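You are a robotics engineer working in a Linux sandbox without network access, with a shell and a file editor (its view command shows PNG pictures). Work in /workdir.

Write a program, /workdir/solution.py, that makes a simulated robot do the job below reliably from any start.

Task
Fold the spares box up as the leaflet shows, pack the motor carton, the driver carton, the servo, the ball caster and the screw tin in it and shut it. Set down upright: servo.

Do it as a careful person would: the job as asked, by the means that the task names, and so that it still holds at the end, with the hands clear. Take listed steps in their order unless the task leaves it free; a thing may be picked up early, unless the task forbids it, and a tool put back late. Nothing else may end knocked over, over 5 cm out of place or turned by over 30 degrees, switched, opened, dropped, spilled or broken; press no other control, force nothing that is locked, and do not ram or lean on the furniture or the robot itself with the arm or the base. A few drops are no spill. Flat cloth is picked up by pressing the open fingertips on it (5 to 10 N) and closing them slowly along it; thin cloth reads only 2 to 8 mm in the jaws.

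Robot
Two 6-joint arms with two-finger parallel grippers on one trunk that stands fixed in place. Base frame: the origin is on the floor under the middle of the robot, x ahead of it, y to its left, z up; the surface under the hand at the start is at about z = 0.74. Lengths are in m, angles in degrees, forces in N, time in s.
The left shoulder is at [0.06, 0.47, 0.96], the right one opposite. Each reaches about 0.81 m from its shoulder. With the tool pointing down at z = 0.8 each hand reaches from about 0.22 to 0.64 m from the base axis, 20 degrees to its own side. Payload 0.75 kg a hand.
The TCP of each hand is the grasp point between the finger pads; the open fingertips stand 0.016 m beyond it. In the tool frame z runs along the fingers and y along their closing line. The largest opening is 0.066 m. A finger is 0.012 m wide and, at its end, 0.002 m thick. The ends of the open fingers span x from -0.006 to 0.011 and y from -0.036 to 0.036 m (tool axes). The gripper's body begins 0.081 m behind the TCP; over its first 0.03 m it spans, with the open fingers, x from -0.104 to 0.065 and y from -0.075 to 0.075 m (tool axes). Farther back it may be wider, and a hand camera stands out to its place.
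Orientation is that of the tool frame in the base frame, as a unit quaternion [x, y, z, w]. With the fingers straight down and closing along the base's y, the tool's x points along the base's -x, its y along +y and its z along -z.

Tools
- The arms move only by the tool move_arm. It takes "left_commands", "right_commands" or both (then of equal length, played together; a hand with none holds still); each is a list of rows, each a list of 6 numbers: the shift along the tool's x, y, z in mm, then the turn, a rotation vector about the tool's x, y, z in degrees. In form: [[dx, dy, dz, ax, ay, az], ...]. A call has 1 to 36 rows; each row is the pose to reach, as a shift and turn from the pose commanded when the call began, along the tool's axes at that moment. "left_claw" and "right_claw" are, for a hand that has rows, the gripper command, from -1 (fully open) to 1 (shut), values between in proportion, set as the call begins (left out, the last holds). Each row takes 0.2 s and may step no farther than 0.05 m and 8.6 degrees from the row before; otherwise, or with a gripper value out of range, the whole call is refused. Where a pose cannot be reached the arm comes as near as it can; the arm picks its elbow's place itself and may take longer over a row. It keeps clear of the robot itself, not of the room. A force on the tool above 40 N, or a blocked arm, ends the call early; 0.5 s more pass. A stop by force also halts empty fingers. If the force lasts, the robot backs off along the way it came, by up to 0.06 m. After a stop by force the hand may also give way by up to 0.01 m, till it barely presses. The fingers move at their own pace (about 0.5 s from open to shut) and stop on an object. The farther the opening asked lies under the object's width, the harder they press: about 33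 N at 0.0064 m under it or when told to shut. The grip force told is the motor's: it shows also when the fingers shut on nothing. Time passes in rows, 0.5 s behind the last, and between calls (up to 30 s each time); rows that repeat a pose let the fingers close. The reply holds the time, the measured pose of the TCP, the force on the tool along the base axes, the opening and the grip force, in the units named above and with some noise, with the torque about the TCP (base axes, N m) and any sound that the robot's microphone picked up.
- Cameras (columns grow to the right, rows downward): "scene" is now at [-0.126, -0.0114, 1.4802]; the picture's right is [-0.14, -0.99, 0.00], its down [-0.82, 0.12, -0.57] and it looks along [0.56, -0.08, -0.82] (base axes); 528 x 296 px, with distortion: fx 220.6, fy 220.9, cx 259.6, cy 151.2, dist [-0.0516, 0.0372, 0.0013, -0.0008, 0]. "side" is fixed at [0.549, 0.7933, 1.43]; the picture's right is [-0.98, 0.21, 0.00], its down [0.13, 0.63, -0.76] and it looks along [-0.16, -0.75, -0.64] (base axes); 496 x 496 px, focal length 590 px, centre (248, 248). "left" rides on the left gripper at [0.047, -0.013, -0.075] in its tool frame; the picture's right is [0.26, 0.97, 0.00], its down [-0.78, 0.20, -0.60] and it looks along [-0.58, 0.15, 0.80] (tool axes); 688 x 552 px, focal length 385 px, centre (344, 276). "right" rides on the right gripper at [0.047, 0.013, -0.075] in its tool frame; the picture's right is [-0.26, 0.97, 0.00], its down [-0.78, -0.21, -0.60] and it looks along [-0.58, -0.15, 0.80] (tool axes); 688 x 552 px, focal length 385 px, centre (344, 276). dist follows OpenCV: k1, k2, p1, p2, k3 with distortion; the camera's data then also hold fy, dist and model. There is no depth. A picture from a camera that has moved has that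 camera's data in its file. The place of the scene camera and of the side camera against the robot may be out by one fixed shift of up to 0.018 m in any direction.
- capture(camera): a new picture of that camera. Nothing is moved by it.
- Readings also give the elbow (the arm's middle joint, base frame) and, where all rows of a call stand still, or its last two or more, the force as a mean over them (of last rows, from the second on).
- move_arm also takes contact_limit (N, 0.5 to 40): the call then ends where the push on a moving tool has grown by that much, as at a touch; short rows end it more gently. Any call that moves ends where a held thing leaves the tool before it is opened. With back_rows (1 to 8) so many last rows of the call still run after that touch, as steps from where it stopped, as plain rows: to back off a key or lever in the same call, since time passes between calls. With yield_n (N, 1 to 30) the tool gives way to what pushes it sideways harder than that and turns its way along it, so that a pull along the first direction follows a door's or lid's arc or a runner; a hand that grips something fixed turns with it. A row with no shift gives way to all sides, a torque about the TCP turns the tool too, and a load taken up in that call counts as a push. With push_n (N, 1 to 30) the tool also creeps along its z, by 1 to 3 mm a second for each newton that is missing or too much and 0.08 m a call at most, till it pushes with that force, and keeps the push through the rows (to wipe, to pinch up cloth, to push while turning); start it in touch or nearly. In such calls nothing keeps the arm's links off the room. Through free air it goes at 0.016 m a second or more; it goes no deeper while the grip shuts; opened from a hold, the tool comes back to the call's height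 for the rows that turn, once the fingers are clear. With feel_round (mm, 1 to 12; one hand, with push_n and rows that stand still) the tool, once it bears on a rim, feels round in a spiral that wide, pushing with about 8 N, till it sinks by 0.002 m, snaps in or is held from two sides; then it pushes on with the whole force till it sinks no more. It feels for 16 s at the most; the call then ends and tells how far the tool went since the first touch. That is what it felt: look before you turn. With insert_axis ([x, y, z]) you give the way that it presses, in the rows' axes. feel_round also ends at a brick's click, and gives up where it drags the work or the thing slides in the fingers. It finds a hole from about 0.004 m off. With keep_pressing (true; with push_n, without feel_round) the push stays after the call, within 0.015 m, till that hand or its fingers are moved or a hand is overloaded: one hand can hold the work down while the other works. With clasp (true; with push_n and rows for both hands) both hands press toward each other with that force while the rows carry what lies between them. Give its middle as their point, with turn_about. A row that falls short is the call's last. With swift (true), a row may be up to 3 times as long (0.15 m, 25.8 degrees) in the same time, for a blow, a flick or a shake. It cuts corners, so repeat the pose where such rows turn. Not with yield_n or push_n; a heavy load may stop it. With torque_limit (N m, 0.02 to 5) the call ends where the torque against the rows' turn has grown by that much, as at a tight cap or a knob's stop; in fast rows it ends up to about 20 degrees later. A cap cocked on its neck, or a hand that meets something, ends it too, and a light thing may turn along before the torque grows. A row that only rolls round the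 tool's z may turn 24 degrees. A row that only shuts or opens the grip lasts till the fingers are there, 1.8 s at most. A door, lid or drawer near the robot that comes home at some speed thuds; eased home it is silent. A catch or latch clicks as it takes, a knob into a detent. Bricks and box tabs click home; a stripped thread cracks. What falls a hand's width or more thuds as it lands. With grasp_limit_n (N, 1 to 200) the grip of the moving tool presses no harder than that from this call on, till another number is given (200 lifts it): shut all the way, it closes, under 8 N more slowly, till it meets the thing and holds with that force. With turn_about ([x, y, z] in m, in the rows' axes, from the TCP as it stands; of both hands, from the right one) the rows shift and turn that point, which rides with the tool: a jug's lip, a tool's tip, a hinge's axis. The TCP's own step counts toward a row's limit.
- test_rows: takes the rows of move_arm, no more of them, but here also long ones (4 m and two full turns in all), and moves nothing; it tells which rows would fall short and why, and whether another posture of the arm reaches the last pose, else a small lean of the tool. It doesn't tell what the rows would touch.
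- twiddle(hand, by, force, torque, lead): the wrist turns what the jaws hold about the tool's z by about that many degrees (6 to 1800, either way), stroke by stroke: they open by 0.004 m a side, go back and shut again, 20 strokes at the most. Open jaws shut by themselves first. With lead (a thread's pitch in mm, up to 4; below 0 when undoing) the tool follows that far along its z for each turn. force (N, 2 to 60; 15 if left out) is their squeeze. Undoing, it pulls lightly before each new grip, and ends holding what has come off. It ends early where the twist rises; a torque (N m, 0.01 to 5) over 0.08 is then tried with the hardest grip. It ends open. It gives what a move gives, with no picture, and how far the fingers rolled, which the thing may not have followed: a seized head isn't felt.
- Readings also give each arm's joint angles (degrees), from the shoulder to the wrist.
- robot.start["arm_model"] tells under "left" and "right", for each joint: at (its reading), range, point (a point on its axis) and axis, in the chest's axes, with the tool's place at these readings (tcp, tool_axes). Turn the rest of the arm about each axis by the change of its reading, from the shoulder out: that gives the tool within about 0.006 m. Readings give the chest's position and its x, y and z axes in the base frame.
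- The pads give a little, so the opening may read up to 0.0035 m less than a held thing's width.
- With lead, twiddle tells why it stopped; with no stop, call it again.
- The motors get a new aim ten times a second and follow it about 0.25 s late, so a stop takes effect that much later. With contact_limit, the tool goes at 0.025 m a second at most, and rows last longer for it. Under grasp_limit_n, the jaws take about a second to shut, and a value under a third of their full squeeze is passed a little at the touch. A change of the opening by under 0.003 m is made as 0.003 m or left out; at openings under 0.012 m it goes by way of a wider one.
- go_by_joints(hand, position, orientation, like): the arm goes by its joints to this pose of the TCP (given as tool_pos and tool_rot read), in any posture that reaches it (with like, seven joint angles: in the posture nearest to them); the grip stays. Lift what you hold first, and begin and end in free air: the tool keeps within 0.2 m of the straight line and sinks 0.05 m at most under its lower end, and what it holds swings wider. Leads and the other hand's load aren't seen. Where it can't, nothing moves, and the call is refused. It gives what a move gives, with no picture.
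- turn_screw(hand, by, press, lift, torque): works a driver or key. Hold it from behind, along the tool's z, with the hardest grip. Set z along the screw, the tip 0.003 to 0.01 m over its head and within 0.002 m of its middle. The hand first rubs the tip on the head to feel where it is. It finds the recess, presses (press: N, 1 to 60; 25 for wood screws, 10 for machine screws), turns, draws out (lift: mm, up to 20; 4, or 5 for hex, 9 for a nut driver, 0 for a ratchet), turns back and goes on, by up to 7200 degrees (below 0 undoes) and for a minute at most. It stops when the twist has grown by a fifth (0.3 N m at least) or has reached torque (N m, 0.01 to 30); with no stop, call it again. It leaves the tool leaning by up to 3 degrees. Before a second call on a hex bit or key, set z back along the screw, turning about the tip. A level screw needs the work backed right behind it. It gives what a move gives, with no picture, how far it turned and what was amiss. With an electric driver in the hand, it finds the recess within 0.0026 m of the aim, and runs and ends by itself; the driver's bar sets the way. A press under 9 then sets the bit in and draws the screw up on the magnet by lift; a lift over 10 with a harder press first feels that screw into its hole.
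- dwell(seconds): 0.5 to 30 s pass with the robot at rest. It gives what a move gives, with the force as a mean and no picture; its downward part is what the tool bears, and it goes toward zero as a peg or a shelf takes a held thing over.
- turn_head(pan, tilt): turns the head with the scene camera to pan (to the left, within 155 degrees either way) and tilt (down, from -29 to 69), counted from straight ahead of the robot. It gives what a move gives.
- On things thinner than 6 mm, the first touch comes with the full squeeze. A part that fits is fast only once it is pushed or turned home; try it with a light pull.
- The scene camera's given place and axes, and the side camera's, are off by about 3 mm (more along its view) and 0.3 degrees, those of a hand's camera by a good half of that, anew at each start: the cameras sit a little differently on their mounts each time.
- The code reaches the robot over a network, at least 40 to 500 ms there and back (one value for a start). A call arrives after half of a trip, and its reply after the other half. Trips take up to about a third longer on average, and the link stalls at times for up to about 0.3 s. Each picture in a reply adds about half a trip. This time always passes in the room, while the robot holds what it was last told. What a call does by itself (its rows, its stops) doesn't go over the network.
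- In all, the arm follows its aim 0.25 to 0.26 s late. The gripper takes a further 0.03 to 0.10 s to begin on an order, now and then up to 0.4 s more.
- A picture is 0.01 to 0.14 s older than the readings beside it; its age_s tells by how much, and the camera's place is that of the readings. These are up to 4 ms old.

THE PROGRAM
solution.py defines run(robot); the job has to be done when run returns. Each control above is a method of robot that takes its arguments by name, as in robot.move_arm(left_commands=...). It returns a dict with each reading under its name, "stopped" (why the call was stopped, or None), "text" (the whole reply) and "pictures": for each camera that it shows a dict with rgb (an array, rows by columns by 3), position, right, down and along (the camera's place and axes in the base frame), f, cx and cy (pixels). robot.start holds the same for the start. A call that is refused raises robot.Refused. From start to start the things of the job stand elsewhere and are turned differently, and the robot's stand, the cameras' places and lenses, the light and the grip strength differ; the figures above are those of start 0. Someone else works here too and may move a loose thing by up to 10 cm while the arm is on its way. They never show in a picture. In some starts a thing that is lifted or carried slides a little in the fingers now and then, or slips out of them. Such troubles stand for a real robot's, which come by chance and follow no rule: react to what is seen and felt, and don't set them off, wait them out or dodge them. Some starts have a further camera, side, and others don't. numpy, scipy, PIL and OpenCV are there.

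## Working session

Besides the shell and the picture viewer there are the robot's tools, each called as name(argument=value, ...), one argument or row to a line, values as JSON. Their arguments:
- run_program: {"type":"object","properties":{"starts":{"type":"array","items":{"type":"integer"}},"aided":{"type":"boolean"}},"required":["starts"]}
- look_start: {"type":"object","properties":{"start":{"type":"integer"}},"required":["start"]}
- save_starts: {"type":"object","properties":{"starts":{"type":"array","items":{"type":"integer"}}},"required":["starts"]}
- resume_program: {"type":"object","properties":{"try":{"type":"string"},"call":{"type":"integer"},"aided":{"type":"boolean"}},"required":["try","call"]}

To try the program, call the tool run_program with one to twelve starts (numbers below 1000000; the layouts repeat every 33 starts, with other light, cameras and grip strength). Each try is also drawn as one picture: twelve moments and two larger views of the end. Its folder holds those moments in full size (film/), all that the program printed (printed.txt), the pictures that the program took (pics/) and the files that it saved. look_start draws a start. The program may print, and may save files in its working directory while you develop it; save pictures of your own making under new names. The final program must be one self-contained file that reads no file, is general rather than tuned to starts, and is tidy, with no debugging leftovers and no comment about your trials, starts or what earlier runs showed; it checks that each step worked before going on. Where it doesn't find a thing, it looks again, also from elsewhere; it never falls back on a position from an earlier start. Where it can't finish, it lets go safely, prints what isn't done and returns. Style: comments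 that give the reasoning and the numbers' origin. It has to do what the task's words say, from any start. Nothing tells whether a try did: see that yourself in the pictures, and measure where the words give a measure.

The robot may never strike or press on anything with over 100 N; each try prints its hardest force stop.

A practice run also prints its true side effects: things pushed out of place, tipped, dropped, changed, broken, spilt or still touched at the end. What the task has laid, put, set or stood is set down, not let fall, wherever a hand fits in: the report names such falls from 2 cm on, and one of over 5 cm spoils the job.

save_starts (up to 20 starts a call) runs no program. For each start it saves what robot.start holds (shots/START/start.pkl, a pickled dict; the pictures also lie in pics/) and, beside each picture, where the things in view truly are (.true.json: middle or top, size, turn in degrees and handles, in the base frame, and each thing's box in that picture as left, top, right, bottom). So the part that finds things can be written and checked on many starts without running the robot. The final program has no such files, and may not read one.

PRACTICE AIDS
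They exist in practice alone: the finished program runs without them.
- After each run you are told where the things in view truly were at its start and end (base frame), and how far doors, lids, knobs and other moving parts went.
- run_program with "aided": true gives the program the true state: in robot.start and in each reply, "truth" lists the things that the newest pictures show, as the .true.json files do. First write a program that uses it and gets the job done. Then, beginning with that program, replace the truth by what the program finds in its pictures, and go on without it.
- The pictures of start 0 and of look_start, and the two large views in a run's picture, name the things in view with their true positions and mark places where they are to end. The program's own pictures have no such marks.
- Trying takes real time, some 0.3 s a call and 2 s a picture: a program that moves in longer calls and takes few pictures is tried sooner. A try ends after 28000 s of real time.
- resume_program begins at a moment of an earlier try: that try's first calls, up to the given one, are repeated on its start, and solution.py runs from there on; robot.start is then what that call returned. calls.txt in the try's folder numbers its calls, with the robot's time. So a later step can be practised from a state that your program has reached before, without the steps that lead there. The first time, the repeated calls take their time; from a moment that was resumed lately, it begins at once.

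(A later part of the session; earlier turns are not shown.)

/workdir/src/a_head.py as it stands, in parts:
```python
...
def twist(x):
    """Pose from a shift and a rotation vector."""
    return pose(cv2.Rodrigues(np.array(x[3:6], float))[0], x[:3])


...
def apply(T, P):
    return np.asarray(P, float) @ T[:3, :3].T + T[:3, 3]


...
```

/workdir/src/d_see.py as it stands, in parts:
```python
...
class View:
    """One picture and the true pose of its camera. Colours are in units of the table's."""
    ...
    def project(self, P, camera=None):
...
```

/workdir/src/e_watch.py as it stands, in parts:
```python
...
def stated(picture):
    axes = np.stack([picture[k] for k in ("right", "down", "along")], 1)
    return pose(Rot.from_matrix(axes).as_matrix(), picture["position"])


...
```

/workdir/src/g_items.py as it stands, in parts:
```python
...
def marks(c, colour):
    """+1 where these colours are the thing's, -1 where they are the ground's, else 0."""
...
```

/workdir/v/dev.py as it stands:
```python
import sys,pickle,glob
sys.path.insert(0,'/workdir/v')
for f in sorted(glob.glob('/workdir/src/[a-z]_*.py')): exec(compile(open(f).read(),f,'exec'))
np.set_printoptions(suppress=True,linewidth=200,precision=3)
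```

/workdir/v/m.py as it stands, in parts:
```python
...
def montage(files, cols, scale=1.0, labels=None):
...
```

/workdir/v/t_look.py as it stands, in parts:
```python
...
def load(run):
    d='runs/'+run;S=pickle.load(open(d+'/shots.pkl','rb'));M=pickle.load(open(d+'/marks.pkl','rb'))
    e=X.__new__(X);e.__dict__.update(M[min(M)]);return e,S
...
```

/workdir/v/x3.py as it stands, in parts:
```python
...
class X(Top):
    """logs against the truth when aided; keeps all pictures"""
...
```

```bash
cd /workdir; cat src/g_items.py src/h_job.py
```

```text
# ---------------------------------------------------------------- the things to pack

def block(length, width, low, high):
    return np.array(list(product((-length / 2, length / 2), (-width / 2, width / 2), (low, high)))) / 1000


def drum(length, width, low, high):
    return np.array([(length / 2 * np.cos(a), width / 2 * np.sin(a), z)
                     for a in np.arange(0, 360, 20) * DEG for z in (low, high)]) / 1000


# Colour, whether the part that is gripped is round, its width (m), the convex parts (long side
# along x) and the place in the box (mm). The places leave room for the fingers between the
# columns and for the lid's flap in front; the rear ones come first, since the hand leans forward.
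Thing = namedtuple("Thing", "colour round width parts slot")
THINGS = {
    "screw tin": Thing("red", True, 0.042, [drum(42, 42, 0, 20)], (-46, 40)),
    "ball caster": Thing("metal", True, 0.025, [drum(46, 27, 0, 2), drum(25, 25, 0, 18)], (6, 42)),
    "motor carton": Thing("green", False, 0.030, [block(70, 30, 0, 30)], (52, 10)),
    "driver carton": Thing("blue", False, 0.042, [block(55, 42, 0, 18)], (-46, -18)),
    "servo": Thing("black", False, 0.020, [block(40, 20, 0, 27), block(54, 20, 18, 21)], (6, -18)),
}
GRIP = 20               # N: enough against sliding, and gentle with the cartons


def marks(c, colour):
    """+1 where these colours are the thing's, -1 where they are the ground's, else 0."""
    green, blue, light = np.log(c[..., 1] / c[..., 0]) - 0.25, np.log(c[..., 2] / c[..., 0]) - 0.47, c[..., 1]
    kinds = {"green": (green > 0.25) & (green - blue > 0.08), "blue": (blue > 0.35) & (blue - green > 0.15),
             "red": green < -0.6}
    plain = ~np.any(list(kinds.values()), 0) & (light > 0.03)
    grey = plain & (blue > -0.27)
    # Metal is told from card and bench by being brighter or darker than what is around it.
    level = np.log(light / (cv2.medianBlur(np.uint8(np.clip(light * 60, 1, 255)), 61) / 60))
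    even = cv2.blur(np.float32(grey), (61, 61)) > 0.6
    kinds["black"] = grey & (light < 0.6)
    kinds["metal"] = grey & (light > 0.6) & ~(even & (abs(level) < 0.13))
    return np.where(kinds[colour], 1, np.where(plain & ~kinds["black"], -1, 0)).astype(np.float32)


def locate(view, name, near, reach, cell=0.001, allowed=None):
    """Slide the thing's outline over the picture, within reach of a pose: best score (to 1) and pose."""
    thing, middle, m = THINGS[name], np.r_[near[:2, 3], TABLE], int(0.085 / cell)
    s = np.arange(-m - int(reach / cell), m + int(reach / cell) + 1) * cell
    P = middle + np.stack(np.meshgrid(s, s, [0], indexing="ij"), -1)[:, :, 0]
    seen, P = marks(view.colours(view.project(P)), thing.colour), P[m:-m, m:-m]
    barred = 0 if allowed is None else ~lookup(allowed, P.reshape(-1, 3)).reshape(P.shape[:2])
    found = []
    for a in range(0, 1 if thing.colour == "red" else 180, 3 if cell < 0.002 else 10):
        T, shape = pose(turn(UP, a * DEG), middle), np.zeros((2 * m + 1, 2 * m + 1), np.uint8)
        for part in thing.parts:
            Q = (cast(apply(T, part), view.camera[:3, 3]) - middle)[:, 1::-1] / cell + m
            cv2.fillConvexPoly(shape, cv2.convexHull(np.round(Q * 8).astype(np.int32)), 1, shift=3)
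        ring = cv2.dilate(shape, np.ones((2 * int(0.0095 / cell) + 1,) * 2)) - shape
        score = cv2.matchTemplate(seen, np.float32(shape / shape.sum() - ring / ring.sum()) / 2, cv2.TM_CCORR) - barred
        at = np.unravel_index(score.argmax(), score.shape)
        found.append((score[at], pose(T[:3, :3], P[at])))
    return max(found, key=lambda f: f[0])


def footprint(name, T, margin=0.0):
    size = np.ptp(np.vstack(THINGS[name].parts), axis=0) / 2 + margin
    if THINGS[name].round:
        return apply(T, drum(2000 * size[0], 2000 * size[0], 0, 0)[::2])
    return apply(T, np.array([(-1, -1), (0, -1), (1, -1), (1, 1), (0, 1), (-1, 1)]) @ np.diag(size)[:2])


def tall(name):
    return np.vstack(THINGS[name].parts)[:, 2].max()


def hold(name, back, flip, aside):
    """Tool pose against the thing: jaws across it, the hand leaning `back` along it and `aside`."""
    R = turn(U, aside * DEG) @ tool_axes([np.sin(back * DEG), 0, -np.cos(back * DEG)], flip * V)
    low = 0.007 + 0.004 * np.sin(back * DEG) + (THINGS[name].width / 2 + 0.01) * abs(np.sin(aside * DEG))
    middle = np.array([0, 0, 0.6 * tall(name)])       # the pads cross the thing about there
    return pose(R, middle + R[:, 2] * (middle[2] - low) / -R[2, 2] - R @ TIP)


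class Packer(Folder):
    """Finds the loose things and moves them with the right hand. self.things holds their poses."""

    def __init__(self, robot):
        super().__init__(robot)
        self.things = {}

    def find(self, name, view):
        """Find a thing in a wide view: near where it was, or at first anywhere on the table."""
        known = name in self.things
        allowed = (self.ground == 0) & (GRID[..., 0] > 0.24) & (GRID[..., 1] > self.seam - (0.2 if known else 0))
        if not known:
            allowed &= grid_cover(faces(self.box, self.angles)) == 0
        near = self.things.get(name, on_table(0.48, -0.12, 0))
        for reach in (0.02, 0.15, 0.3) if known else (0.3,):
            score, T = locate(view, name, near, reach, 0.003, allowed)
            score, T = locate(view, name, T, 0.012, 0.003, allowed)
            if score > 0.45:
                if not known or apart(T, near)[0] > 0.008:      # a close look is more exact
                    self.things[name] = T
                return True
        return False

    def find_all(self, names):
        """Look with the head, and for what it misses with the right hand from high above."""
        self.away("right")
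        view = self.view("scene")
        self.survey(view)
        missing = [n for n in names if not self.find(n, view)]
        for x, y in ((0.38, -0.12), (0.58, -0.16), (0.38, 0.06), (0.5, -0.3)):
            T = missing and self.viewpoint("right", np.array([x, y, TABLE]), 0.36)
            if isinstance(T, np.ndarray):
                self.travel("right", T)
                close = self.view("right")
                missing = [n for n in missing if not self.find(n, close)]
        return missing

    def inspect(self, name, reach=0.04):
        """Measure a thing from close by."""
        self.rise("right")
        self.travel("right", self.viewpoint("right", self.things[name][:3, 3] + UP * 0.01, 0.22))
        score, T = locate(self.view("right"), name, self.things[name], reach)
        self.note("inspect %s %.2f" % (name, score))
        if score < 0.45:
            raise Upset(f"the {name} is not where it was")
        self.things[name] = T

    def clutter(self, but):
        """Heights of all that the fingers have to keep clear of when they take that thing."""
        heights = self.heights(0) + 0.02 * (~self.plain & (GRID[..., 1] < self.seam - 0.02))
        heights[grid_cover([footprint(but, self.things[but], 0.03)]) > 0] *= 0
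        heights = np.maximum(heights, self.heights(0))
        for name, T in self.things.items():
            if name != but:
                heights = np.maximum(heights, grid_cover([footprint(name, T, 0.006)]) * (tall(name) + 0.006))
        return heights

    def handy(self, T):
        return (hand_points(T)[-len(HULL):, 2].min() > TABLE + ITEM_HEIGHT + 0.008
                and all(self.reaches("right", shifted(T, UP * z)) for z in (0, 0.06)))

    def grasps(self, name, offs=((0, 0),)):
        """Ways to take the thing: cost, its pose once in the jaws, and how it is held.

        `offs` are by how much the jaws may be turned against it and lean aside (degrees).
        """
        thing, heights, found = THINGS[name], self.clutter(name), []
        for spin, (skew, aside) in product(range(0, 360, 30 if thing.round else 180), offs):
            T = self.things[name] @ pose(turn(UP, (spin + skew) * DEG))
            for back, flip in product(range(0, 57, 8), (1, -1)):
                G = hold(name, back, flip, aside)
                width = thing.width + 0.016 + 0.05 * abs(np.sin(skew * DEG))
                short = max(0, -self.room(T @ G, heights, min(width, OPEN)))
                if short < 0.012 and width < OPEN + 0.01 and self.handy(T @ G):
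                    found.append((0.3 * back + 2 * abs(skew) + 3 * abs(aside) + 4000 * short, T, (back, flip, aside)))
        return sorted(found, key=lambda f: f[0])

    def route(self, name, start, goal, G):
        """Poses of the thing on a low way to the goal, so that it would not fall far; or None."""
        arm, heights = self.arms["right"], self.heights()
        short = wrap(rotvec(inv(start) @ goal)[2])
        for via, spin in product((None, (0.46, -0.17), (0.52, -0.26)), (short, short - 2 * np.pi * np.sign(short))):
            stops = np.array([start[:2, 3], via or start[:2, 3], goal[:2, 3]])
            run = np.r_[0, np.cumsum(np.linalg.norm(np.diff(stops, axis=0), axis=1) + 1e-6)]
            way = [pose(turn(UP, s * spin) @ start[:3, :3], [*(np.interp(s * run[-1], run, c) for c in stops.T), TABLE])
                   for s in np.linspace(0, 1, 2 + int(max(run[-1] / 0.025, abs(spin) / (7 * DEG))))]
            lift = np.array([lookup(heights, footprint(name, T)).max() for T in way])
            if lift[2:-1].max(initial=0) > 0.07:
                continue
            lift = np.minimum(np.maximum.reduce([lift, np.r_[lift[1:], 0], np.r_[0, lift[:-1]]]), 0.048) + 0.01
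            way = [shifted(T, UP * z) for T, z in zip(way, lift)]
            joints = np.array([arm.posture(T @ G) for T in way])
            if (abs(np.diff(joints, axis=0)).max() < 30 * DEG and min(self.room(T @ G, heights, 0.04) for T in way) > 0
                    and all(self.reaches("right", T @ G) for T in way)):
                return [start, *way, goal]

    def plan(self, name, goals, offs=((0, 0),), most=56):
        """The best hold and way to one of the goals (cost, pose), leaning back by `most` at the most."""
        options = sorted([(cost + extra, T, how, goal) for cost, T, how in self.grasps(name, offs) if how[0] <= most
                          for extra, goal in goals], key=lambda o: o[0] + 3 * abs(rotvec(inv(o[1]) @ o[3])[2]))
        tried = {}
        for _, T, how, goal in options:
            G = hold(name, *how)
            if (id(goal), how) not in tried:
                tried[id(goal), how] = self.handy(goal @ G)
            way = tried[id(goal), how] and self.route(name, T, goal, G)
            if way:
                return G, way

    def shift(self, name, G, way):
        """Take the thing and carry it along the way."""
        hand, arm, thing, T = "right", self.arms["right"], THINGS[name], way[0] @ G
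        self.rise(hand)
        self.travel(hand, self.above(T, least=0.06))
        score, seen = locate(self.view(hand), name, self.things[name], 0.02)
        self.note("before %s %.2f %.1f" % (name, score, 1000 * apart(seen, self.things[name])[0]))
        if score < 0.3 or apart(seen, self.things[name])[0] > 0.012:
            raise Upset(f"the {name} has been moved")
        skew = 0 if thing.round else abs((inv(self.things[name]) @ way[0])[1, 0])
        self.follow({hand: [shifted(T, UP * 0.035)]}, claws={hand: thing.width + 0.02 + 0.05 * skew}, free=True)
        self.follow({hand: [T]}, step=0.01)
        if not self.settle(hand, T, 0.002, 2) and apart(arm.now, T)[0] > 0.006:
            raise Upset(f"the fingers do not get down beside the {name}")
        self.grip(hand, 0, rows=6, grasp_limit_n=GRIP)
        self.note("got", hand)
        if not -0.005 < arm.width - thing.width < 0.012:
            raise Upset(f"the {name} is not between the fingers")
        self.load, held = name, arm.width
        self.follow({hand: [W @ G for W in way[1:-1]]}, step=0.025, hold=0, relax=False)
        self.note("over", hand)
        if arm.width < held - 0.012:
            raise Upset(f"the {name} has slipped")
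        self.follow({hand: [shifted(way[-1] @ G, UP * 0.012)]}, step=0.015, hold=0, relax=False, onward=True)
        self.follow({hand: [way[-1] @ G]}, step=0.004, onward=True)
        self.settle(hand, way[-1] @ G, 0.003, 1)
        self.note("put", hand)
        self.load, self.things[name] = None, way[-1]
        self.grip(hand, max(arm.width, thing.width) + 0.009, grasp_limit_n=200)
        self.rise(hand)

    def in_the_way(self, name, margin=0.0):
        """The blank and the hands that fold it sweep the table up to these bounds."""
        P = footprint(name, self.things[name], margin)
        return np.any((P[:, 0] < 0.535) & (P[:, 1] > -0.112))

    def free_spots(self, name):
        """Bare places aside from the work, as (cost, pose), the long side towards the right shoulder."""
        x, y, shoulder = GRID[..., 0], GRID[..., 1], self.arms["right"].shoulder
        free = (self.plain | (grid_cover([footprint(name, self.things[name], 0.025)]) > 0) & (y > self.seam)) & (self.heights(0) == 0)
        free &= grid_cover([footprint(n, T) for n, T in self.things.items() if n != name] or [GRID[:1, 0]]) == 0
        space = cv2.distanceTransform(np.uint8(free), cv2.DIST_L2, 5) * CELL - np.ptp(np.vstack(THINGS[name].parts)[:, 0]) / 2
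        out = np.hypot(x - shoulder[0], y - shoulder[1])
        cost = (1500 * np.clip(0.024 - space, 0, 1) + 150 * np.clip(out - 0.58, 0, 1) + 8 * (y < self.seam + 0.02) * (1 + 3 * (name == "ball caster"))
                + 40 * np.linalg.norm(GRID - self.things[name][:3, 3], axis=2))
        cost[(space < 0.006) | (x < 0.27) | (x < 0.575) & (y > -0.15) | (y > -0.03) | (y < self.seam - 0.17) | (out > 0.7) | (out < 0.33)] = np.inf
        spots = []
        while len(spots) < 8 and np.isfinite(cost.min()):
            at = np.unravel_index(cost.argmin(), cost.shape)
            bearing = np.degrees(np.arctan2(y[at] - shoulder[1], x[at] - shoulder[0]))
            spots.append((cost[at], on_table(x[at], y[at], bearing)))
            cost[np.hypot(x - x[at], y - y[at]) < 0.03] = np.inf
        return spots

    def park(self, name):
        """Put the thing on a free spot. If no square grasp is in reach, a slanting one will do."""
        spots = self.free_spots(name)
        for offs in (((0, 0),), list(product((0, -12, 12, -24, 24), (0, -8, 8, -15, 15)))):
            plan = self.plan(name, spots, offs)
            if plan:
                return self.shift(name, *plan)
        raise Upset(f"there is no way to move the {name}")

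    def slot(self, name):
        return self.box @ pose(turn(UP, 90 * DEG), np.r_[THINGS[name].slot, CARD] / 1000)

    def stow(self, name):
        """Put the thing in its place in the box; False if it first had to be set more handily."""
        self.inspect(name)
        # The hand leans over the front wall, which leaves less room at the front places.
        plan = self.plan(name, [(0, self.slot(name))], most=min(25 + 0.35 * (THINGS[name].slot[1] + 18), 40))
        if plan:
            self.shift(name, *plan)
        else:
            self.park(name)
        return bool(plan)


# ---------------------------------------------------------------- the job

class Job(Packer):
    """The steps in the leaflet's order, each looked at and repeated till it has worked."""

    def saw(self, *creases, **how):
        """Look at creases that were worked on, each given as (name, expected, lowest, highest)."""
        self.angles.update({c[0]: c[1] for c in creases})
        self.look({c[0]: c[2:] for c in creases}, **how)

    def swept(self, places):
        """How much the box would run into on its way through these poses."""
        things = ~self.plain & (GRID[..., 0] > 0.26) | (self.ground > 0)
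        shapes = [P for B in line(self.box, places, 0.02, 4 * DEG) for P in faces(B, self.angles)[::2]]
        return np.sum(things * grid_cover(shapes))

    def way_to(self, place):
        """Poses for dragging the blank. Under the fingertips it turns by only about a degree
        per centimetre that it slides, so it is led to and fro where the way is too short."""
        x, y, yaw = place
        start, left = self.box[:2, 3], wrap(yaw * DEG - rotvec(self.box)[2])
        ways = []
        for aside, stroke, count in product((0, -0.025), (0, 0.04, 0.08, 0.12), (1, 2)):
            stops = np.array([start, (min(start[0], x) + aside, start[1]),
                              *[(x + aside, y + stroke), (x + aside, y)] * count, (x, y)])
            run = np.cumsum(np.linalg.norm(np.diff(stops, axis=0), axis=1))
            undone = np.sign(left) * np.maximum(abs(left) - 1.5 * run, 0) / DEG
            way = [on_table(*p, yaw - a) for p, a in zip(stops[1:], undone)]
            ways.append((self.swept(way) + 5 * abs(undone[-1]) + 20 * run[-1], way))
        return min(ways, key=lambda w: w[0])[1]

    def bring(self, place, slack=1):
        """Slide the empty box to the place where the arms can do the next step."""
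        for _ in range(6):
            off = inv(on_table(*place)) @ self.box
            if np.all(abs(np.r_[off[:2, 3], rotvec(off)[2]]) < slack * np.array([0.008, 0.012, 3.5 * DEG])):
                return
            if not self.haul(place):
                self.drag(self.way_to(place))
            self.saw()
        raise GiveUp("the box does not slide to the place of work")

    def raise_side(self, s):
        side, ear, place = ("side", s), ("ear", s, REAR), SIDE_PLACES[s]
        for _ in range(7):
            angle, bent = self.angles[side], self.angles[ear]
            if angle > 72:
                return
            if angle > 35:
                self.bring(place, 4)
                self.crease_side(s, place)
                self.saw((side, 78, angle - 8, 96), (ear, bent, 0, 44), far=s == FAR)
            elif bent < 12 and angle < 12:
                self.bring(place)
                self.pinch((115.5 * s, 73.5), V, 52.7, -s * V)
                self.saw((ear, 20, 0, 36), far=s == FAR)
            else:
                self.bring(place, 2)
                self.saw((side, self.tip_side(s), angle - 4, 84), (ear, bent, 0, 44), far=s == FAR)
        raise GiveUp("a side wall does not stay up")

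    def tuck_ears(self, s):
        along = lean(20, -42) if s == NEAR else lean(0, -40)
        closing = turn(along, 30 * DEG * (s == NEAR)) @ np.cross(Z, along)
        for _ in range(3):
            todo = [e for e in (REAR, FRONT) if self.angles["ear", s, e] < 65]
            if not todo:
                return
            self.bring(EAR_PLACES[s])
            self.pin("right", (72, -162) if s == NEAR else (-55, -158), along, closing, force=8)
            for e in todo:
                self.crease_ear(s, e)
                self.angles["ear", s, e] = 80
            self.away("right")
            self.saw(*[(("ear", s, e), 80, 0, 96) for e in todo], (("side", s), 78, 60, 96))
        raise GiveUp("an ear does not stay in")

    def fold_front(self):
        for _ in range(4):
            if self.angles["front"] < 9:
                self.bring(EAR_PLACES[NEAR])
                self.set_crease(FRONT, ("ear", NEAR, REAR), 55)
                self.saw(("front", 19, 0, 44))
                continue
            if self.angles["front"] < 80:
                self.bring(FRONT_PLACE)
                self.hold_side(FRONT_PLACE)
                self.roll_front()
            else:
                self.bring(FRONT_PLACE)
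                self.take_front("right", -20)
            locked = self.lock_tabs()
            self.away("right")
            self.grip("left", 0.024)
            self.angles.update({n: 89 for s in (NEAR, FAR) for n in (("side", s), ("ear", s, FRONT))})
            self.saw(("front", 90, 12, 94), ("rim", 90, 0, 98), ("inner", 90, 0, 110))
            if locked:
                self.angles.update(front=90, rim=90, inner=90)
                return
        raise GiveUp("the front wall's tabs do not click in")

    def raise_back(self):
        for _ in range(3):
            if self.angles["back"] + 0.75 * self.angles["lid"] > 29:
                return
            self.bring(LID_PLACE, 3)
            self.set_back(LID_PLACE)
            self.angles.update({("ear", s, REAR): 84 for s in (NEAR, FAR)})
            self.saw(("back", 37, 0, 64), ("lid", 0, -8, 24))
        raise GiveUp("the back wall does not stay up")

    def slide(self, place):
        """Slide the tray by its front wall; the right hand keeps hold of it."""
        self.take_front("right")
        self.carry("right", place)

    def let_go(self):
        self.grip("right", 0.03)
        self.away("right")

    def fold_wing(self, s):
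        for _ in range(3):
            if self.angles["wing", s] > 76:
                return
            self.away("left")
            self.slide((*LID_PLACE[:2], -20 if s == NEAR else 6))
            self.crease_wing(s)
            self.let_go()
            self.saw((("wing", s), 87, 0, 112))
        raise GiveUp("a wing of the lid does not stay up")

    def fold_flap(self):
        for _ in range(3):
            if self.angles["flap"] > 40:
                return
            self.away("left")
            self.slide((*LID_PLACE[:2], -6))
            self.crease_flap()
            self.let_go()
            self.saw(("flap", 62, 0, 72), ("back", self.angles["back"], 10, 64))
        raise GiveUp("the lid's flap does not stay up")

    def set_aside(self, name):
        """Move a thing that lies where the folding needs room."""
        for _ in range(4):
            if name in self.find_all(THINGS) or not self.in_the_way(name, 0.012):
                return
            self.inspect(name)
            if not self.in_the_way(name):
                return
            self.park(name)
        raise GiveUp(f"the {name} stays in the way")

    def inside(self, name):
        return name in self.things and np.all(abs((inv(self.box) @ self.things[name])[:2, 3]) < (0.085, 0.07))

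    def pack(self, name):
        for _ in range(4):
            self.away("left")
            if apart(self.box, on_table(*PACK_PLACE))[0] > 0.015 or abs(rotvec(self.box)[2]) > 6 * DEG:
                self.slide(PACK_PLACE)
                self.let_go()
                self.saw()
                self.away("left")
            if name in self.find_all([n for n in THINGS if n == name or not self.inside(n)]):
                raise GiveUp(f"the {name} is not to be seen")
            if self.inside(name) or self.stow(name):
                self.inspect(name)
                if self.inside(name):
                    return
        raise GiveUp(f"the {name} does not get into the box")

    def close(self):
        for _ in range(3):
            if self.angles["back"] + self.angles["lid"] > 170:
                return
            self.slide(SHUT_PLACE)
            self.lift_lid()
            self.shut()
            self.angles.update(back=90, lid=90)
            self.away("right")
            self.saw(("back", 90, 30, 94), ("lid", 90, 0, 94))
        raise GiveUp("the lid does not stay shut")

    def recover(self, doubts):
        """Let go, draw back and look again, also at the creases that were being worked on."""
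        self.load = None
        for hand in HANDS:
            arm = self.arms[hand]
            self.grip(hand, min(arm.width + 0.02, OPEN), grasp_limit_n=200)
        for hand in HANDS:
            self.away(hand)
        self.look(doubts, close=False)
        self.look(doubts)

    def attempt(self, step, *args, doubts={}):
        for tries in range(5):
            try:
                if tries:
                    self.recover(doubts)
                return step(*args)
            except Upset as upset:
                print("starting the step anew:", upset)
                self.note("UPSET %s" % upset)
        raise GiveUp("one mishap after another")

    def steps(self):
        """Each step with its arguments, the creases that it changes, and what it achieves."""
        for name in sorted(THINGS, key=lambda n: n != "ball caster"):      # it shows best on the brown table
            yield self.set_aside, name, {}
        for s in (NEAR, FAR):
            yield self.raise_side, s, {("side", s): (0, 96), ("ear", s, REAR): (0, 44)}
        for s in (FAR, NEAR):
            yield self.tuck_ears, s, {("ear", s, e): (0, 96) for e in (FRONT, REAR)}
        yield self.fold_front, {"front": (0, 94), "rim": (0, 98), "inner": (0, 110)}
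        yield self.raise_back, {"back": (0, 64), "lid": (-8, 24)}
        for s in (NEAR, FAR):
            yield self.fold_wing, s, {("wing", s): (0, 112)}
        yield self.fold_flap, {"flap": (0, 72)}
        for name in THINGS:
            yield self.pack, name, {}
        yield self.close, {"back": (30, 94), "lid": (0, 94)}


SIDE_PLACES = {NEAR: (0.392, 0.16, 0), FAR: (0.373, 0.17, 4)}
EAR_PLACES = {NEAR: (0.385, 0.17, -5), FAR: (0.352, 0.18, 4)}
FRONT_PLACE = (0.39, 0.08, 0)
LID_PLACE = (0.38, 0.06, 0)
PACK_PLACE = (0.36, 0.0, 0)
SHUT_PLACE = (0.38, 0.05, -6)
```

```bash
cd /workdir; cat v/x3.py v/t_plan.py v/t_find2.py v/last.sh v/t_look.py; cat solution.py
```

```text
from chk import *
from x2 import NAMES,QUIET
import traceback,time
Top=Job if 'Job' in globals() else Folder
class X(Top):
    """logs against the truth when aided; keeps all pictures"""
    def __init__(s,robot):
        s.f=open('log.txt','w',buffering=1);s.n=-1;s.shots=[];s.tang={};s.tthings={};s.gauge=np.eye(4);s.last={};s.fresh=[];s.marks={}
        s.t0=time.time();Top.__init__(s,robot)
    def p(s,*a): print(s.n,*a,file=s.f)
    def truth(s,r):
        for t in r.get('truth',[]):
            s.tthings[t['name']]=t
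            if 'now' in t and t['name'][11:] in NAMES: s.tang[NAMES[t['name'][11:]]]=t['now']
        s.fresh=r.get('truth',[])
    def take(s,r):
        s.n+=1;s.truth(r)
        for l in r['text'].split('\n'):
            if not l.startswith(QUIET+('taken',)): s.p('#',l[:200])
        if r.get('stopped') and getattr(s,'verbose',0): s.p('STOP',repr(r['stopped']),[k for k in r if 'sound' in k or 'heard' in k])
        return Top.take(s,r)
    def tbox(s):
        if 'spares box' not in s.tthings: return None
        b=s.tthings['spares box'];A=[(0,0)];B=[b['centre'][:2]];yaw=b['yaw']
        piv={'front wall':(0,-.0765),'back wall':(0,.0765),'left side':(-.0915,0),'right side':(.0915,0)}
        for t in s.fresh:
            if t['name'][11:] in piv and 'pivot' in t: A.append(piv[t['name'][11:]]);B.append(t['pivot'][:2])
        A=np.array(A,float);B=np.array(B);a=A-A.mean(0);b=B-B.mean(0)
        if np.ptp(A,axis=0).max()>0.1: yaw=(np.degrees(np.arctan2((a[:,0]*b[:,1]-a[:,1]*b[:,0]).sum(),(a*b).sum()))+yaw)/2
        R=turn(UP,yaw*DEG);return pose(R,[*(B.mean(0)-R[:2,:2]@A.mean(0)),TABLE])
    def shot(s,name):
        r=s.robot.capture(camera=name);s.n+=1;s.truth(r);pic=r['pictures'][name]
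        s.shots.append(dict(n=s.n,cam=name,pic=pic,q={h:s.arms[h].q for h in HANDS},w={h:s.arms[h].width for h in HANDS},ang=dict(s.tang),things=dict(s.tthings),tbox=s.tbox(),gauge=s.gauge,box=s.box,angles=dict(s.angles)))
        return r
    def picture(s,name): return s.shot(name)['pictures'][name]
    def view(s,name):
        v=Top.view(s,name);s.shots[-1]['camera']=v.camera.copy();return v
    def cap(s,*cams):
        for c in cams:
            if c!='side' or s.has_side: s.shot(c)
    def boxerr(s):
        T=s.tbox()
        if T is None: return ''
        d=inv(s.gauge@T)@s.box;return 'err(%.1f %.1f %.1f)'%(*d[:2,3]*1000,rotvec(d)[2]/DEG)
    def look(s,ranges={},far=False,close=True):
        t=time.time();Top.look(s,ranges,far,close);s.shots[-1]['ranges']=ranges;s.shots[-1]['hand']=close
        s.p('look',s.boxerr(),' '.join('%s=%.0f%s'%(nm(k),v,'/%.0f'%s.tang[k] if k in s.tang else '') for k,v in s.angles.items() if k in ranges or abs(v-s.tang.get(k,v))>2.5),'(%.3f %.3f %.0f)'%(*s.box[:2,3],rotvec(s.box)[2]/DEG))
        if getattr(s,'cheat',0):
            for k,v in s.tang.items():
                if abs(v-s.angles[k])>6 and any(NAMES.get(t['name'][11:])==k for t in s.fresh): s.angles[k]=v
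    def swing(s,h,q,depth=3):
        if depth<3: s.p('split',h,depth)
        Top.swing(s,h,q,depth)
    def report(s,sightings,misses):
        s.p('calib',' '.join('%s%.1f'%(g[0][0],np.linalg.norm(m)) for g,m in zip(sightings,misses)),s.boxerr(),'t%.0f'%(time.time()-s.t0))
        if s.tbox() is not None: s.gauge=s.box@inv(s.tbox())
        s.sightings=sightings
    def note(s,tag,h=None):
        o=''
        if 'spares box' in s.tthings: b=s.tthings['spares box'];o='(%.3f %.3f %.0f%s)'%(*b['centre'][:2],b['yaw'],' t%s'%b['tilt'] if b['tilt'] else '')
        if h: a=s.arms[h];o+=' tip%s F%s w%.1f'%(s.where(h).round().astype(int).tolist(),a.force.round().astype(int).tolist(),a.width*1000)
        s.p(tag,o,' '.join('%s=%.0f'%(nm(k),v) for k,v in s.tang.items() if abs(v-s.last.get(k,0))>0.9))
        s.last={k:(v if abs(v-s.last.get(k,0))>0.9 else s.last.get(k,0)) for k,v in s.tang.items()}
    def state(s): return {k:v for k,v in s.__dict__.items() if k not in ('f','robot','shots','marks','reply')}
    def mark(s,tag):
        import copy
        s.marks[s.n]=copy.deepcopy(s.state());s.p('MARK',tag,'t%.0f'%(time.time()-s.t0))
    def save(s):
        pickle.dump(s.shots,open('shots.pkl','wb'));pickle.dump(s.marks,open('marks.pkl','wb'))
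def runner(f,resume=None):
    def run(robot):
        if resume:
            e=X.__new__(X);e.__dict__.update(pickle.load(open('/workdir/runs/%s/marks.pkl'%resume[0],'rb'))[resume[1]])
            e.f=open('log.txt','w',buffering=1);e.robot=robot;e.shots=[];e.marks={};e.t0=time.time();e.reply=robot.start;e.load=getattr(e,'load',None)
        else: e=X(robot);e.has_side='side' in robot.start['pictures']
        try: f(e)
        except Exception: print(" | ".join(l.strip()[-60:] for l in traceback.format_exc().split("\n") if "File" in l and "src" in l)[-300:],traceback.format_exc().strip().split("\n")[-1][:300],file=e.f)
        e.p('END t%.0f'%(time.time()-e.t0));e.save()
    return run
"""finding + planning of the things on saved starts, no robot"""
from chk import *
import json,time
def truth(n):
    T={}
    for f in glob.glob('/workdir/shots/%d/pics/*true.json'%n):
        for t in json.load(open(f))['things']: T[t['name']]=t
    return T
TRAY={**FLAT,'front':90,'rim':90,'inner':90,'back':35,'flap':62,**{(k,s):88 for s in (-1,1) for k in ('side','wing')},**{('ear',s,k):88 for s in (-1,1) for k in (-1,1)}}
def one(n):
    st=pickle.load(open('/workdir/shots/%d/start.pkl'%n,'rb'));tr=truth(n);t0=time.time()
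    class R: start=st
    e=Job(R);pic=st['pictures']['scene'];v=View(pic,stated(pic));b=tr['spares box']
    B=on_table(*b['centre'][:2],b['yaw']);e.box=B
    F=fit([v],search(v,B,FLAT,0.03,range(-3,4,1))[1],FLAT,(0.006,2*DEG),{})[0];v.camera=B@inv(F)@v.camera
    e.survey(v,True);o='%d seam%.2f'%(n,e.seam)
    for k in THINGS:
        t=tr[k];T=on_table(*t['centre'][:2],t['yaw'])
        if not e.find(k,v): o+=' MISS-'+k[:5]
        elif apart(T,e.things[k])[0]>0.012: o+=' OFF-%s%.0f'%(k[:5],1000*apart(T,e.things[k])[0])
        e.things[k]=T
    def shift(name,G,way):
        nonlocal o
        how=np.degrees(np.arccos(-G[2,2]));e.things[name]=way[-1]
        e.plain[grid_cover([footprint(name,way[0],0.02)])>0]=True
        o+=' %s%s%.0f'%(name[:3],'>' if e.inside(name) and e.angles['front'] else '(%.0f,%.0f)'%tuple(way[-1][:2,3]*100),how)
    e.shift=shift;e.inspect=lambda *a:None
    try:
        for k in sorted(THINGS,key=lambda n:n!='ball caster'):
            if e.in_the_way(k): e.park(k)
        e.box=on_table(*PACK_PLACE);e.angles=dict(TRAY);o+=' |'
        for k in THINGS:
            for i in range(3):
                if e.stow(k): break
            else: o+=' STUCK'
    except Upset as u: o+=' !!'+str(u)
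    return o+' t%.0f'%(time.time()-t0)
if __name__=='__main__':
    from multiprocessing import Pool
    for r in Pool(2).imap(one,list(map(int,sys.argv[1:])) or range(33)): print(r,flush=True)
from x3 import *
for d in sys.argv[1:]:
    M=pickle.load(open('runs/%s/marks.pkl'%d,'rb'));S=pickle.load(open('runs/%s/shots.pkl'%d,'rb'));n0=min(M)
    e=X.__new__(X);e.__dict__.update(M[n0]);e.things={}
    s=[s for s in S if s['cam']=='scene' and s['n']<=n0][-1];v=View(s['pic'],stated(s['pic'])@twist(e.head_error));e.survey(v,True)
    allowed=(e.ground==0)&(GRID[...,0]>0.24)&(GRID[...,1]>e.seam)&(grid_cover(faces(e.box,e.angles))==0)
    o=d
    for k in THINGS:
        t=e.tthings[k];T=e.gauge@on_table(*t['centre'][:2],t['yaw'])
        sc,F=locate(v,k,on_table(.48,-.12,0),0.3,0.003,allowed);sc2,F=locate(v,k,F,0.012,0.003,allowed)
        c=v.colours(v.project(T[:3,3]+np.array([[[0,0,.012]]])))[0,0]
        o+=' | %s %.2f %.2f d%.0f %s'%(k[:5],sc,sc2,apart(F,T)[0]*1000,c.round(2))
    print(o)
    o=''
    for s,k in zip([s for s in S if s['n']>n0 and s['cam']=='right'],('motor carton','driver carton','servo','ball caster','screw tin')):
        t=e.tthings[k];T=e.gauge@on_table(*t['centre'][:2],t['yaw']);sc,F=locate(View(s['pic'],s['camera']),k,shifted(T,[.01,-.01,0]),0.04)
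        o+=' | %s %.2f d%.1f a%.0f'%(k[:5],sc,apart(F,T)[0]*1000,(rotvec(inv(T)@F)[2]/DEG+90)%180-90)
    if o: print('   close',o)
for d in $(ls -d /workdir/runs/* | grep "/$(ls /workdir/runs | tail -1 | cut -c1-3)_"); do echo $d; cat $d/log.txt; done
"""replay looks: python v/t_look.py RUN n1 n2 ... (n = call number of the look's scene picture); no n: all, no picture"""
from x3 import *
from m import montage
def load(run):
    d='runs/'+run;S=pickle.load(open(d+'/shots.pkl','rb'));M=pickle.load(open(d+'/marks.pkl','rb'))
    e=X.__new__(X);e.__dict__.update(M[min(M)]);return e,S
def draw(v,pic,box,ang,k=2):
    im=cv2.resize(pic['rgb'][...,::-1],None,fx=k,fy=k,interpolation=cv2.INTER_CUBIC)
    for P in faces(box,ang)[1::2]: cv2.polylines(im,[np.round(((v.project(P)+.5)*k-.5)*8).astype(np.int32)],True,(0,0,255),1,cv2.LINE_AA,3)
    return im
if __name__=='__main__':
    e,S=load(sys.argv[1]);ns=list(map(int,sys.argv[2:]));ims=[]
    for i,s in enumerate(S):
        if 'ranges' not in s or (ns and s['n'] not in ns): continue
        ss=([S[i-1]] if s['hand'] else [])+[s]
        V_=[View(x['pic'],x['camera'].copy(),*([(0.0005,0.02*DEG)] if x['cam']=='scene' else [])) for x in ss]
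        e.box,e.angles=s['box'],dict(s['angles']);t=time.time();B,A=e.track(V_,s['ranges'])
        d=inv(s['gauge']@s['tbox'])@B
        print(s['n'],'err(%.1f %.1f %.1f)'%(*d[:2,3]*1000,rotvec(d)[2]/DEG),' '.join('%s=%.0f>%.0f/%.0f'%(nm(k),s['angles'][k],v,s['ang'].get(k,-99)) for k,v in A.items() if k in s['ranges'] or abs(v-s['ang'].get(k,v))>2.5),'t%.1f'%(time.time()-t))
        if ns:
            for v,x in zip(V_,ss):
                if x['cam']=='scene':
                    im=draw(v,x['pic'],B,A,4);c=(v.project(apply(B,[0,.05,0]))*4).astype(int);ims.append(im[max(c[1]-276,0):c[1]+276,max(c[0]-344,0):c[0]+344])
                else: ims.append(draw(v,x['pic'],B,A,1))
    if ns: cv2.imwrite('pics/t.png',montage(ims,2,1))
import sys; sys.path.insert(0,'/workdir/v')
from x3 import *
def ang(e,tag,h):
    e.cap(h);e.p(tag,'f%.1f r%.1f i%.1f'%tuple(e.tang[k] for k in ('front','rim','inner')),'w%.1f'%(1000*e.arms[h].width),e.where(h).round(),e.arms[h].force.round(),e.reply.get(h+'_grip_force'))
def job(e):
    e.verbose=1;h='right';u=-20
    e.away('left')
    for f in (3,5,8):
        e.come(h,e.at([u,-73,24],-Z,V),0.03,check=False)
        e.grip(h,0,rows=4)
        e.grip(h,0,rows=3,grasp_limit_n=f);ang(e,'lim%d'%f,h)
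        for z,p in ((20,8),(14,14),(8,18)):
            e.follow({h:[e.at([u,-73,z],-Z,V)]},push={h:-UP*p},step=0.003,hold=2,onward=True);ang(e,'slide%d'%p,h)
        e.follow({h:[e.arms[h].now]},claws={h:0.026},grasp_limit_n=200,hold=3);ang(e,'open',h)
        if e.tang['rim']>73: break
    e.rise(h)
    e.come(h,e.at([u,-70,62],-Z,V),0,check=False)
    for f in (8,14,20):
        e.follow({h:[e.at([u,-70,49],-Z,V)]},push={h:-UP*f},step=0.004,hold=3);ang(e,'press%d'%f,h)
    e.rise(h);ang(e,'up',h)
run=runner(job,resume=('051_start20',383))
```

```bash
cd /workdir; ls runs | tail -20; cat v/chk.py v/m.py; cat v/t_items0.py; OMP_NUM_THREADS=1 PYTHONPATH=v python3 v/t_find2.py 047_start11 047_start20 047_start29 051_start25 051_start30
```

```text
046_start15
047_start11
047_start20
047_start29
048_start20
048_start25
048_start30
049_start20
049_start25
049_start30
050_start20
050_start25
050_start30
051_start20
051_start25
051_start30
052_start20
053_start20
054_start20
055_start20
from dev import *
from scipy.spatial import cKDTree
def _box(x,y,z,d=8):
    g=[np.linspace(a,b,max(2,int((b-a)/d)+1)) for a,b in (x,y,z)]
    P=np.stack(np.meshgrid(*g,indexing='ij'),-1).reshape(-1,3)
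    on=np.any([(P[:,i]==g[i][0])|(P[:,i]==g[i][-1]) for i in range(3)],0)
    return P[on]
BODY=np.vstack([_box((-35,35),(-78,78),(-112,-75)),_box((-120,-55),(-22,22),(-150,-95)),_box((-55,-35),(-15,15),(-150,-112)),_box((40,65),(-28,28),(-100,-78)),_box((-30,30),(-30,30),(-200,-112))])
def fingers(w):
    P=[]
    for z in np.arange(16,-76,-4.):
        k=min((16-z)/76,1)
        for x in np.linspace(-6-28*k,11+17*k,4):
            for y in (0,2+26*k):
                P+=[(x,w/2+y,z),(x,-w/2-y,z)]
    return np.array(P)
def cloud(arm,q,w):
    T=arm.actual(q);_,pts,_=arm.chain(q)
    F=apply(T,fingers(w*1000)/1000);Bd=apply(T,BODY/1000)
    links=np.vstack([np.linspace(pts[4],pts[2],25),np.linspace(pts[2],pts[1],20)])
    return F,Bd,links
def panel_dist(P,name,frames):
    Q=apply(inv(frames[name]),P);poly=np.array(PANELS[name][3],np.float32)
    a=poly;b=np.roll(poly,-1,0);d=b-a
    t=np.clip(((Q[:,None,:2]-a)*d).sum(2)/(d*d).sum(1),0,1);e=np.linalg.norm(Q[:,None,:2]-a-t[...,None]*d,axis=2).min(1)
    x,y=Q[:,0:1],Q[:,1:2];ins=(((a[:,1]>y)!=(b[:,1]>y))&(x<d[:,0]*(y-a[:,1])/np.where(d[:,1]==0,1e-9,d[:,1])+a[:,0])).sum(1)%2==1
    return np.hypot(np.where(ins,0,e),np.maximum(abs(Q[:,2]-1.5)-1.5,0))
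def nm(n): return n if isinstance(n,str) else {-1:'n',1:'f'}[n[1]]+({'side':'S','wing':'W'}.get(n[0]) or {-1:'FE',1:'BE'}[n[2]])
def clearances(arms,qs,ws,B,angles,hands=HANDS,leaf=0.545):
    out={};C={h:cloud(arms[h],qs[h],ws[h]) for h in qs};fr=fold(angles)
    for h in hands:
        F,Bd,L=C[h];A=np.vstack([F,Bd]);k=h[0]+':';q=qs[h];a=arms[h]
        out[k+'table']=min(Bd[:,2].min(),L[:,2].min()-0.035)*1000-740
        m=(A[:,1]>-0.15)&(A[:,1]<0.45)&(A[:,2]<1.02)
        if m.any(): out[k+'leaf']=((leaf+(A[m,2]-.74)*.555-A[m,0])*0.875).min()*1000
        out[k+'plat']=np.hypot(np.maximum(A[:,0]-.175,0),np.maximum(A[:,2]-.833,0)).min()*1000
        out[k+'wristdeg']=abs(q[4])/DEG; out[k+'limdeg']=np.minimum(q-a.limits[:,0],a.limits[:,1]-q).min()/DEG
        out[k+'elbowdeg']=(q[2]-a.limits[2,0])/DEG
        Pb=apply(inv(B),Bd)*1000;Pf=apply(inv(B),F)*1000
        for n in PANELS:
            out[k+'body-'+nm(n)]=panel_dist(Pb,n,fr).min(); out[k+'fing-'+nm(n)]=panel_dist(Pf,n,fr).min()
    if len(C)==2:
        l,r=C['left'],C['right'];tl,tr=cKDTree(np.vstack(l[:2])),cKDTree(np.vstack(r[:2]))
        out['hands']=1000*min(tl.query(np.vstack(r[:2]))[0].min(),tl.query(r[2])[0].min()-.035,tr.query(l[2])[0].min()-.035,cKDTree(l[2]).query(r[2])[0].min()-.07)
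    return out
def brief(out,lim=15):
    return ' '.join('%s=%.0f'%(k,v) for k,v in out.items() if v<(6 if 'fing-' in k else 10 if 'elbow' in k else lim))
def merge(a,b):
    for k,v in b.items(): a[k]=min(a.get(k,1e9),v)
    return a
import sys, cv2, numpy as np
def montage(files, cols, scale=1.0, labels=None):
    ims=[cv2.imread(f) if isinstance(f,str) else f for f in files]
    ims=[cv2.resize(i,None,fx=scale,fy=scale,interpolation=cv2.INTER_AREA if scale<1 else cv2.INTER_CUBIC) for i in ims]
    h=max(i.shape[0] for i in ims); w=max(i.shape[1] for i in ims)
    rows=(len(ims)+cols-1)//cols
    out=np.zeros((rows*h,cols*w,3),np.uint8)
    for k,i in enumerate(ims):
        r,c=divmod(k,cols); out[r*h:r*h+i.shape[0],c*w:c*w+i.shape[1]]=i
        lab=labels[k] if labels else (files[k].split('/')[-1][:-4] if isinstance(files[k],str) else str(k))
        cv2.putText(out,str(lab),(c*w+3,r*h+14),cv2.FONT_HERSHEY_SIMPLEX,0.5,(0,255,255),1)
    return out
if __name__=='__main__':
    out,cols,scale=sys.argv[1],int(sys.argv[2]),float(sys.argv[3])
    cv2.imwrite(out,montage(sys.argv[4:],cols,scale))
from x3 import *
from m import montage
ims=[]
IT=('motor carton','driver carton','servo','ball caster','screw tin')
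for d in sys.argv[1:]:
    d='runs/'+d
    M=pickle.load(open(d+'/marks.pkl','rb'));S=[s for s in pickle.load(open(d+'/shots.pkl','rb')) if s['n']>min(M)]
    for s,n in zip(S,IT):
        v=View(s['pic'],s['camera']);t=s['things'][n];c=v.project(apply(s['gauge'],t['centre'])).astype(int)
        im=cv2.copyMakeBorder(s['pic']['rgb'][...,::-1],90,90,90,90,0)[c[1]:c[1]+180,c[0]:c[0]+180];ims.append(im)
        if d.endswith('20'): print(t)
cv2.imwrite('pics/t.png',montage(ims,5,1.8))Traceback (most recent call last):
  File "/workdir/v/t_find2.py", line 1, in <module>
    from x3 import *
  File "/workdir/v/x3.py", line 1, in <module>
    from chk import *
  File "/workdir/v/chk.py", line 1, in <module>
    from dev import *
  File "/workdir/v/dev.py", line 3, in <module>
    for f in sorted(glob.glob('/workdir/src/[a-z]_*.py')): exec(compile(open(f).read(),f,'exec'))
                                                           ~~~~^^^^^^^^^^^^^^^^^^^^^^^^^^^^^^^^^^
  File "/workdir/src/a_head.py", line 6, in <module>
    import cv2
ModuleNotFoundError: No module named 'cv2'
```

```bash
cd /workdir; echo $PYTHONPATH; OMP_NUM_THREADS=1 python3 v/t_find2.py 047_start11 047_start20 047_start29 051_start25 051_start30
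```

```text
047_start11 | screw 0.33 0.36 d332 [1.59 1.81 2.31] | ball  0.81 0.84 d1 [0.92 1.13 1.44] | motor 0.67 0.66 d5 [0.6  1.14 1.19] | drive 0.75 0.73 d2 [0.61 1.1  2.14] | servo 0.39 0.39 d109 [1.2  1.48 1.85]
   close  | motor 0.77 d3.6 a0 | drive 0.82 d3.2 a2 | servo 0.54 d3.6 a2 | ball  0.87 d2.0 a6 | screw 0.64 d1.4 a33
047_start20 | screw 0.39 0.42 d1 [1.45 1.7  2.23] | ball  0.85 0.85 d5 [1.02 1.25 1.62] | motor 0.64 0.61 d2 [0.44 0.92 0.88] | drive 0.81 0.76 d2 [0.73 1.2  2.18] | servo 0.43 0.42 d216 [0.38 0.43 0.54]
   close  | motor 0.73 d2.2 a-2 | drive 0.83 d5.4 a-0 | servo 0.40 d5.0 a9 | ball  0.84 d0.0 a-10
047_start29 | screw 0.38 0.39 d3 [1.52 1.89 2.49] | ball  0.83 0.89 d3 [1.1  1.34 1.72] | motor 0.54 0.55 d12 [0.73 1.37 1.4 ] | drive 0.69 0.70 d5 [0.8  1.34 2.34] | servo 0.37 0.34 d254 [1.22 1.52 2.01]
   close  | motor 0.68 d5.0 a2 | drive 0.80 d4.5 a-1 | servo 0.43 d5.4 a7 | ball  0.91 d3.6 a2 | screw 0.61 d5.4 a17
051_start25 | screw 0.43 0.40 d84 [1.92 2.04 2.59] | ball  0.79 0.75 d4 [1.32 1.57 1.94] | motor 0.61 0.56 d5 [0.6  1.17 1.18] | drive 0.72 0.72 d3 [0.7  1.27 2.5 ] | servo 0.41 0.41 d93 [0.42 0.46 0.51]
051_start30 | screw 0.42 0.44 d1 [1.65 1.78 2.27] | ball  0.69 0.61 d6 [1.3  1.62 2.09] | motor 0.74 0.70 d1 [0.47 0.97 0.95] | drive 0.82 0.79 d3 [0.77 1.32 2.41] | servo 0.35 0.34 d231 [0.27 0.28 0.31]
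```

```bash
cd /workdir; cat > v/t_items2.py <<'E'
from x3 import *
from m import montage
ims=[]
for d in sys.argv[1:]:
    M=pickle.load(open('runs/%s/marks.pkl'%d,'rb'));S=pickle.load(open('runs/%s/shots.pkl'%d,'rb'));n0=min(M)
    e=X.__new__(X);e.__dict__.update(M[n0])
    s=[s for s in S if s['cam']=='scene' and s['n']<=n0][-1];v=View(s['pic'],stated(s['pic'])@twist(e.head_error))
    for k in ('screw tin','servo','ball caster'):
        t=e.tthings[k];c=v.project(apply(e.gauge,t['centre'])).astype(int)
        im=cv2.copyMakeBorder(s['pic']['rgb'][...,::-1],18,18,18,18,0)[c[1]:c[1]+36,c[0]:c[0]+36];ims.append(cv2.resize(im,None,fx=5,fy=5,interpolation=cv2.INTER_NEAREST))
    for s,k in zip([s for s in S if s['n']>n0 and s['cam']=='right'],('motor carton','driver carton','servo','ball caster','screw tin')):
        if k in ('screw tin','servo','ball caster') and d.startswith('047'):
            v=View(s['pic'],s['camera']);t=e.tthings[k];c=v.project(apply(e.gauge,t['centre'])).astype(int)
            ims.append(cv2.copyMakeBorder(s['pic']['rgb'][...,::-1],90,90,90,90,0)[c[1]:c[1]+180,c[0]:c[0]+180])
    while len(ims)%6: ims.append(np.zeros((180,180,3),np.uint8))
cv2.imwrite('pics/t.png',montage(ims,6,1.3))
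E
OMP_NUM_THREADS=1 python3 v/t_items2.py 047_start11 047_start20 047_start29 051_start25
```

```text
(no output)
```

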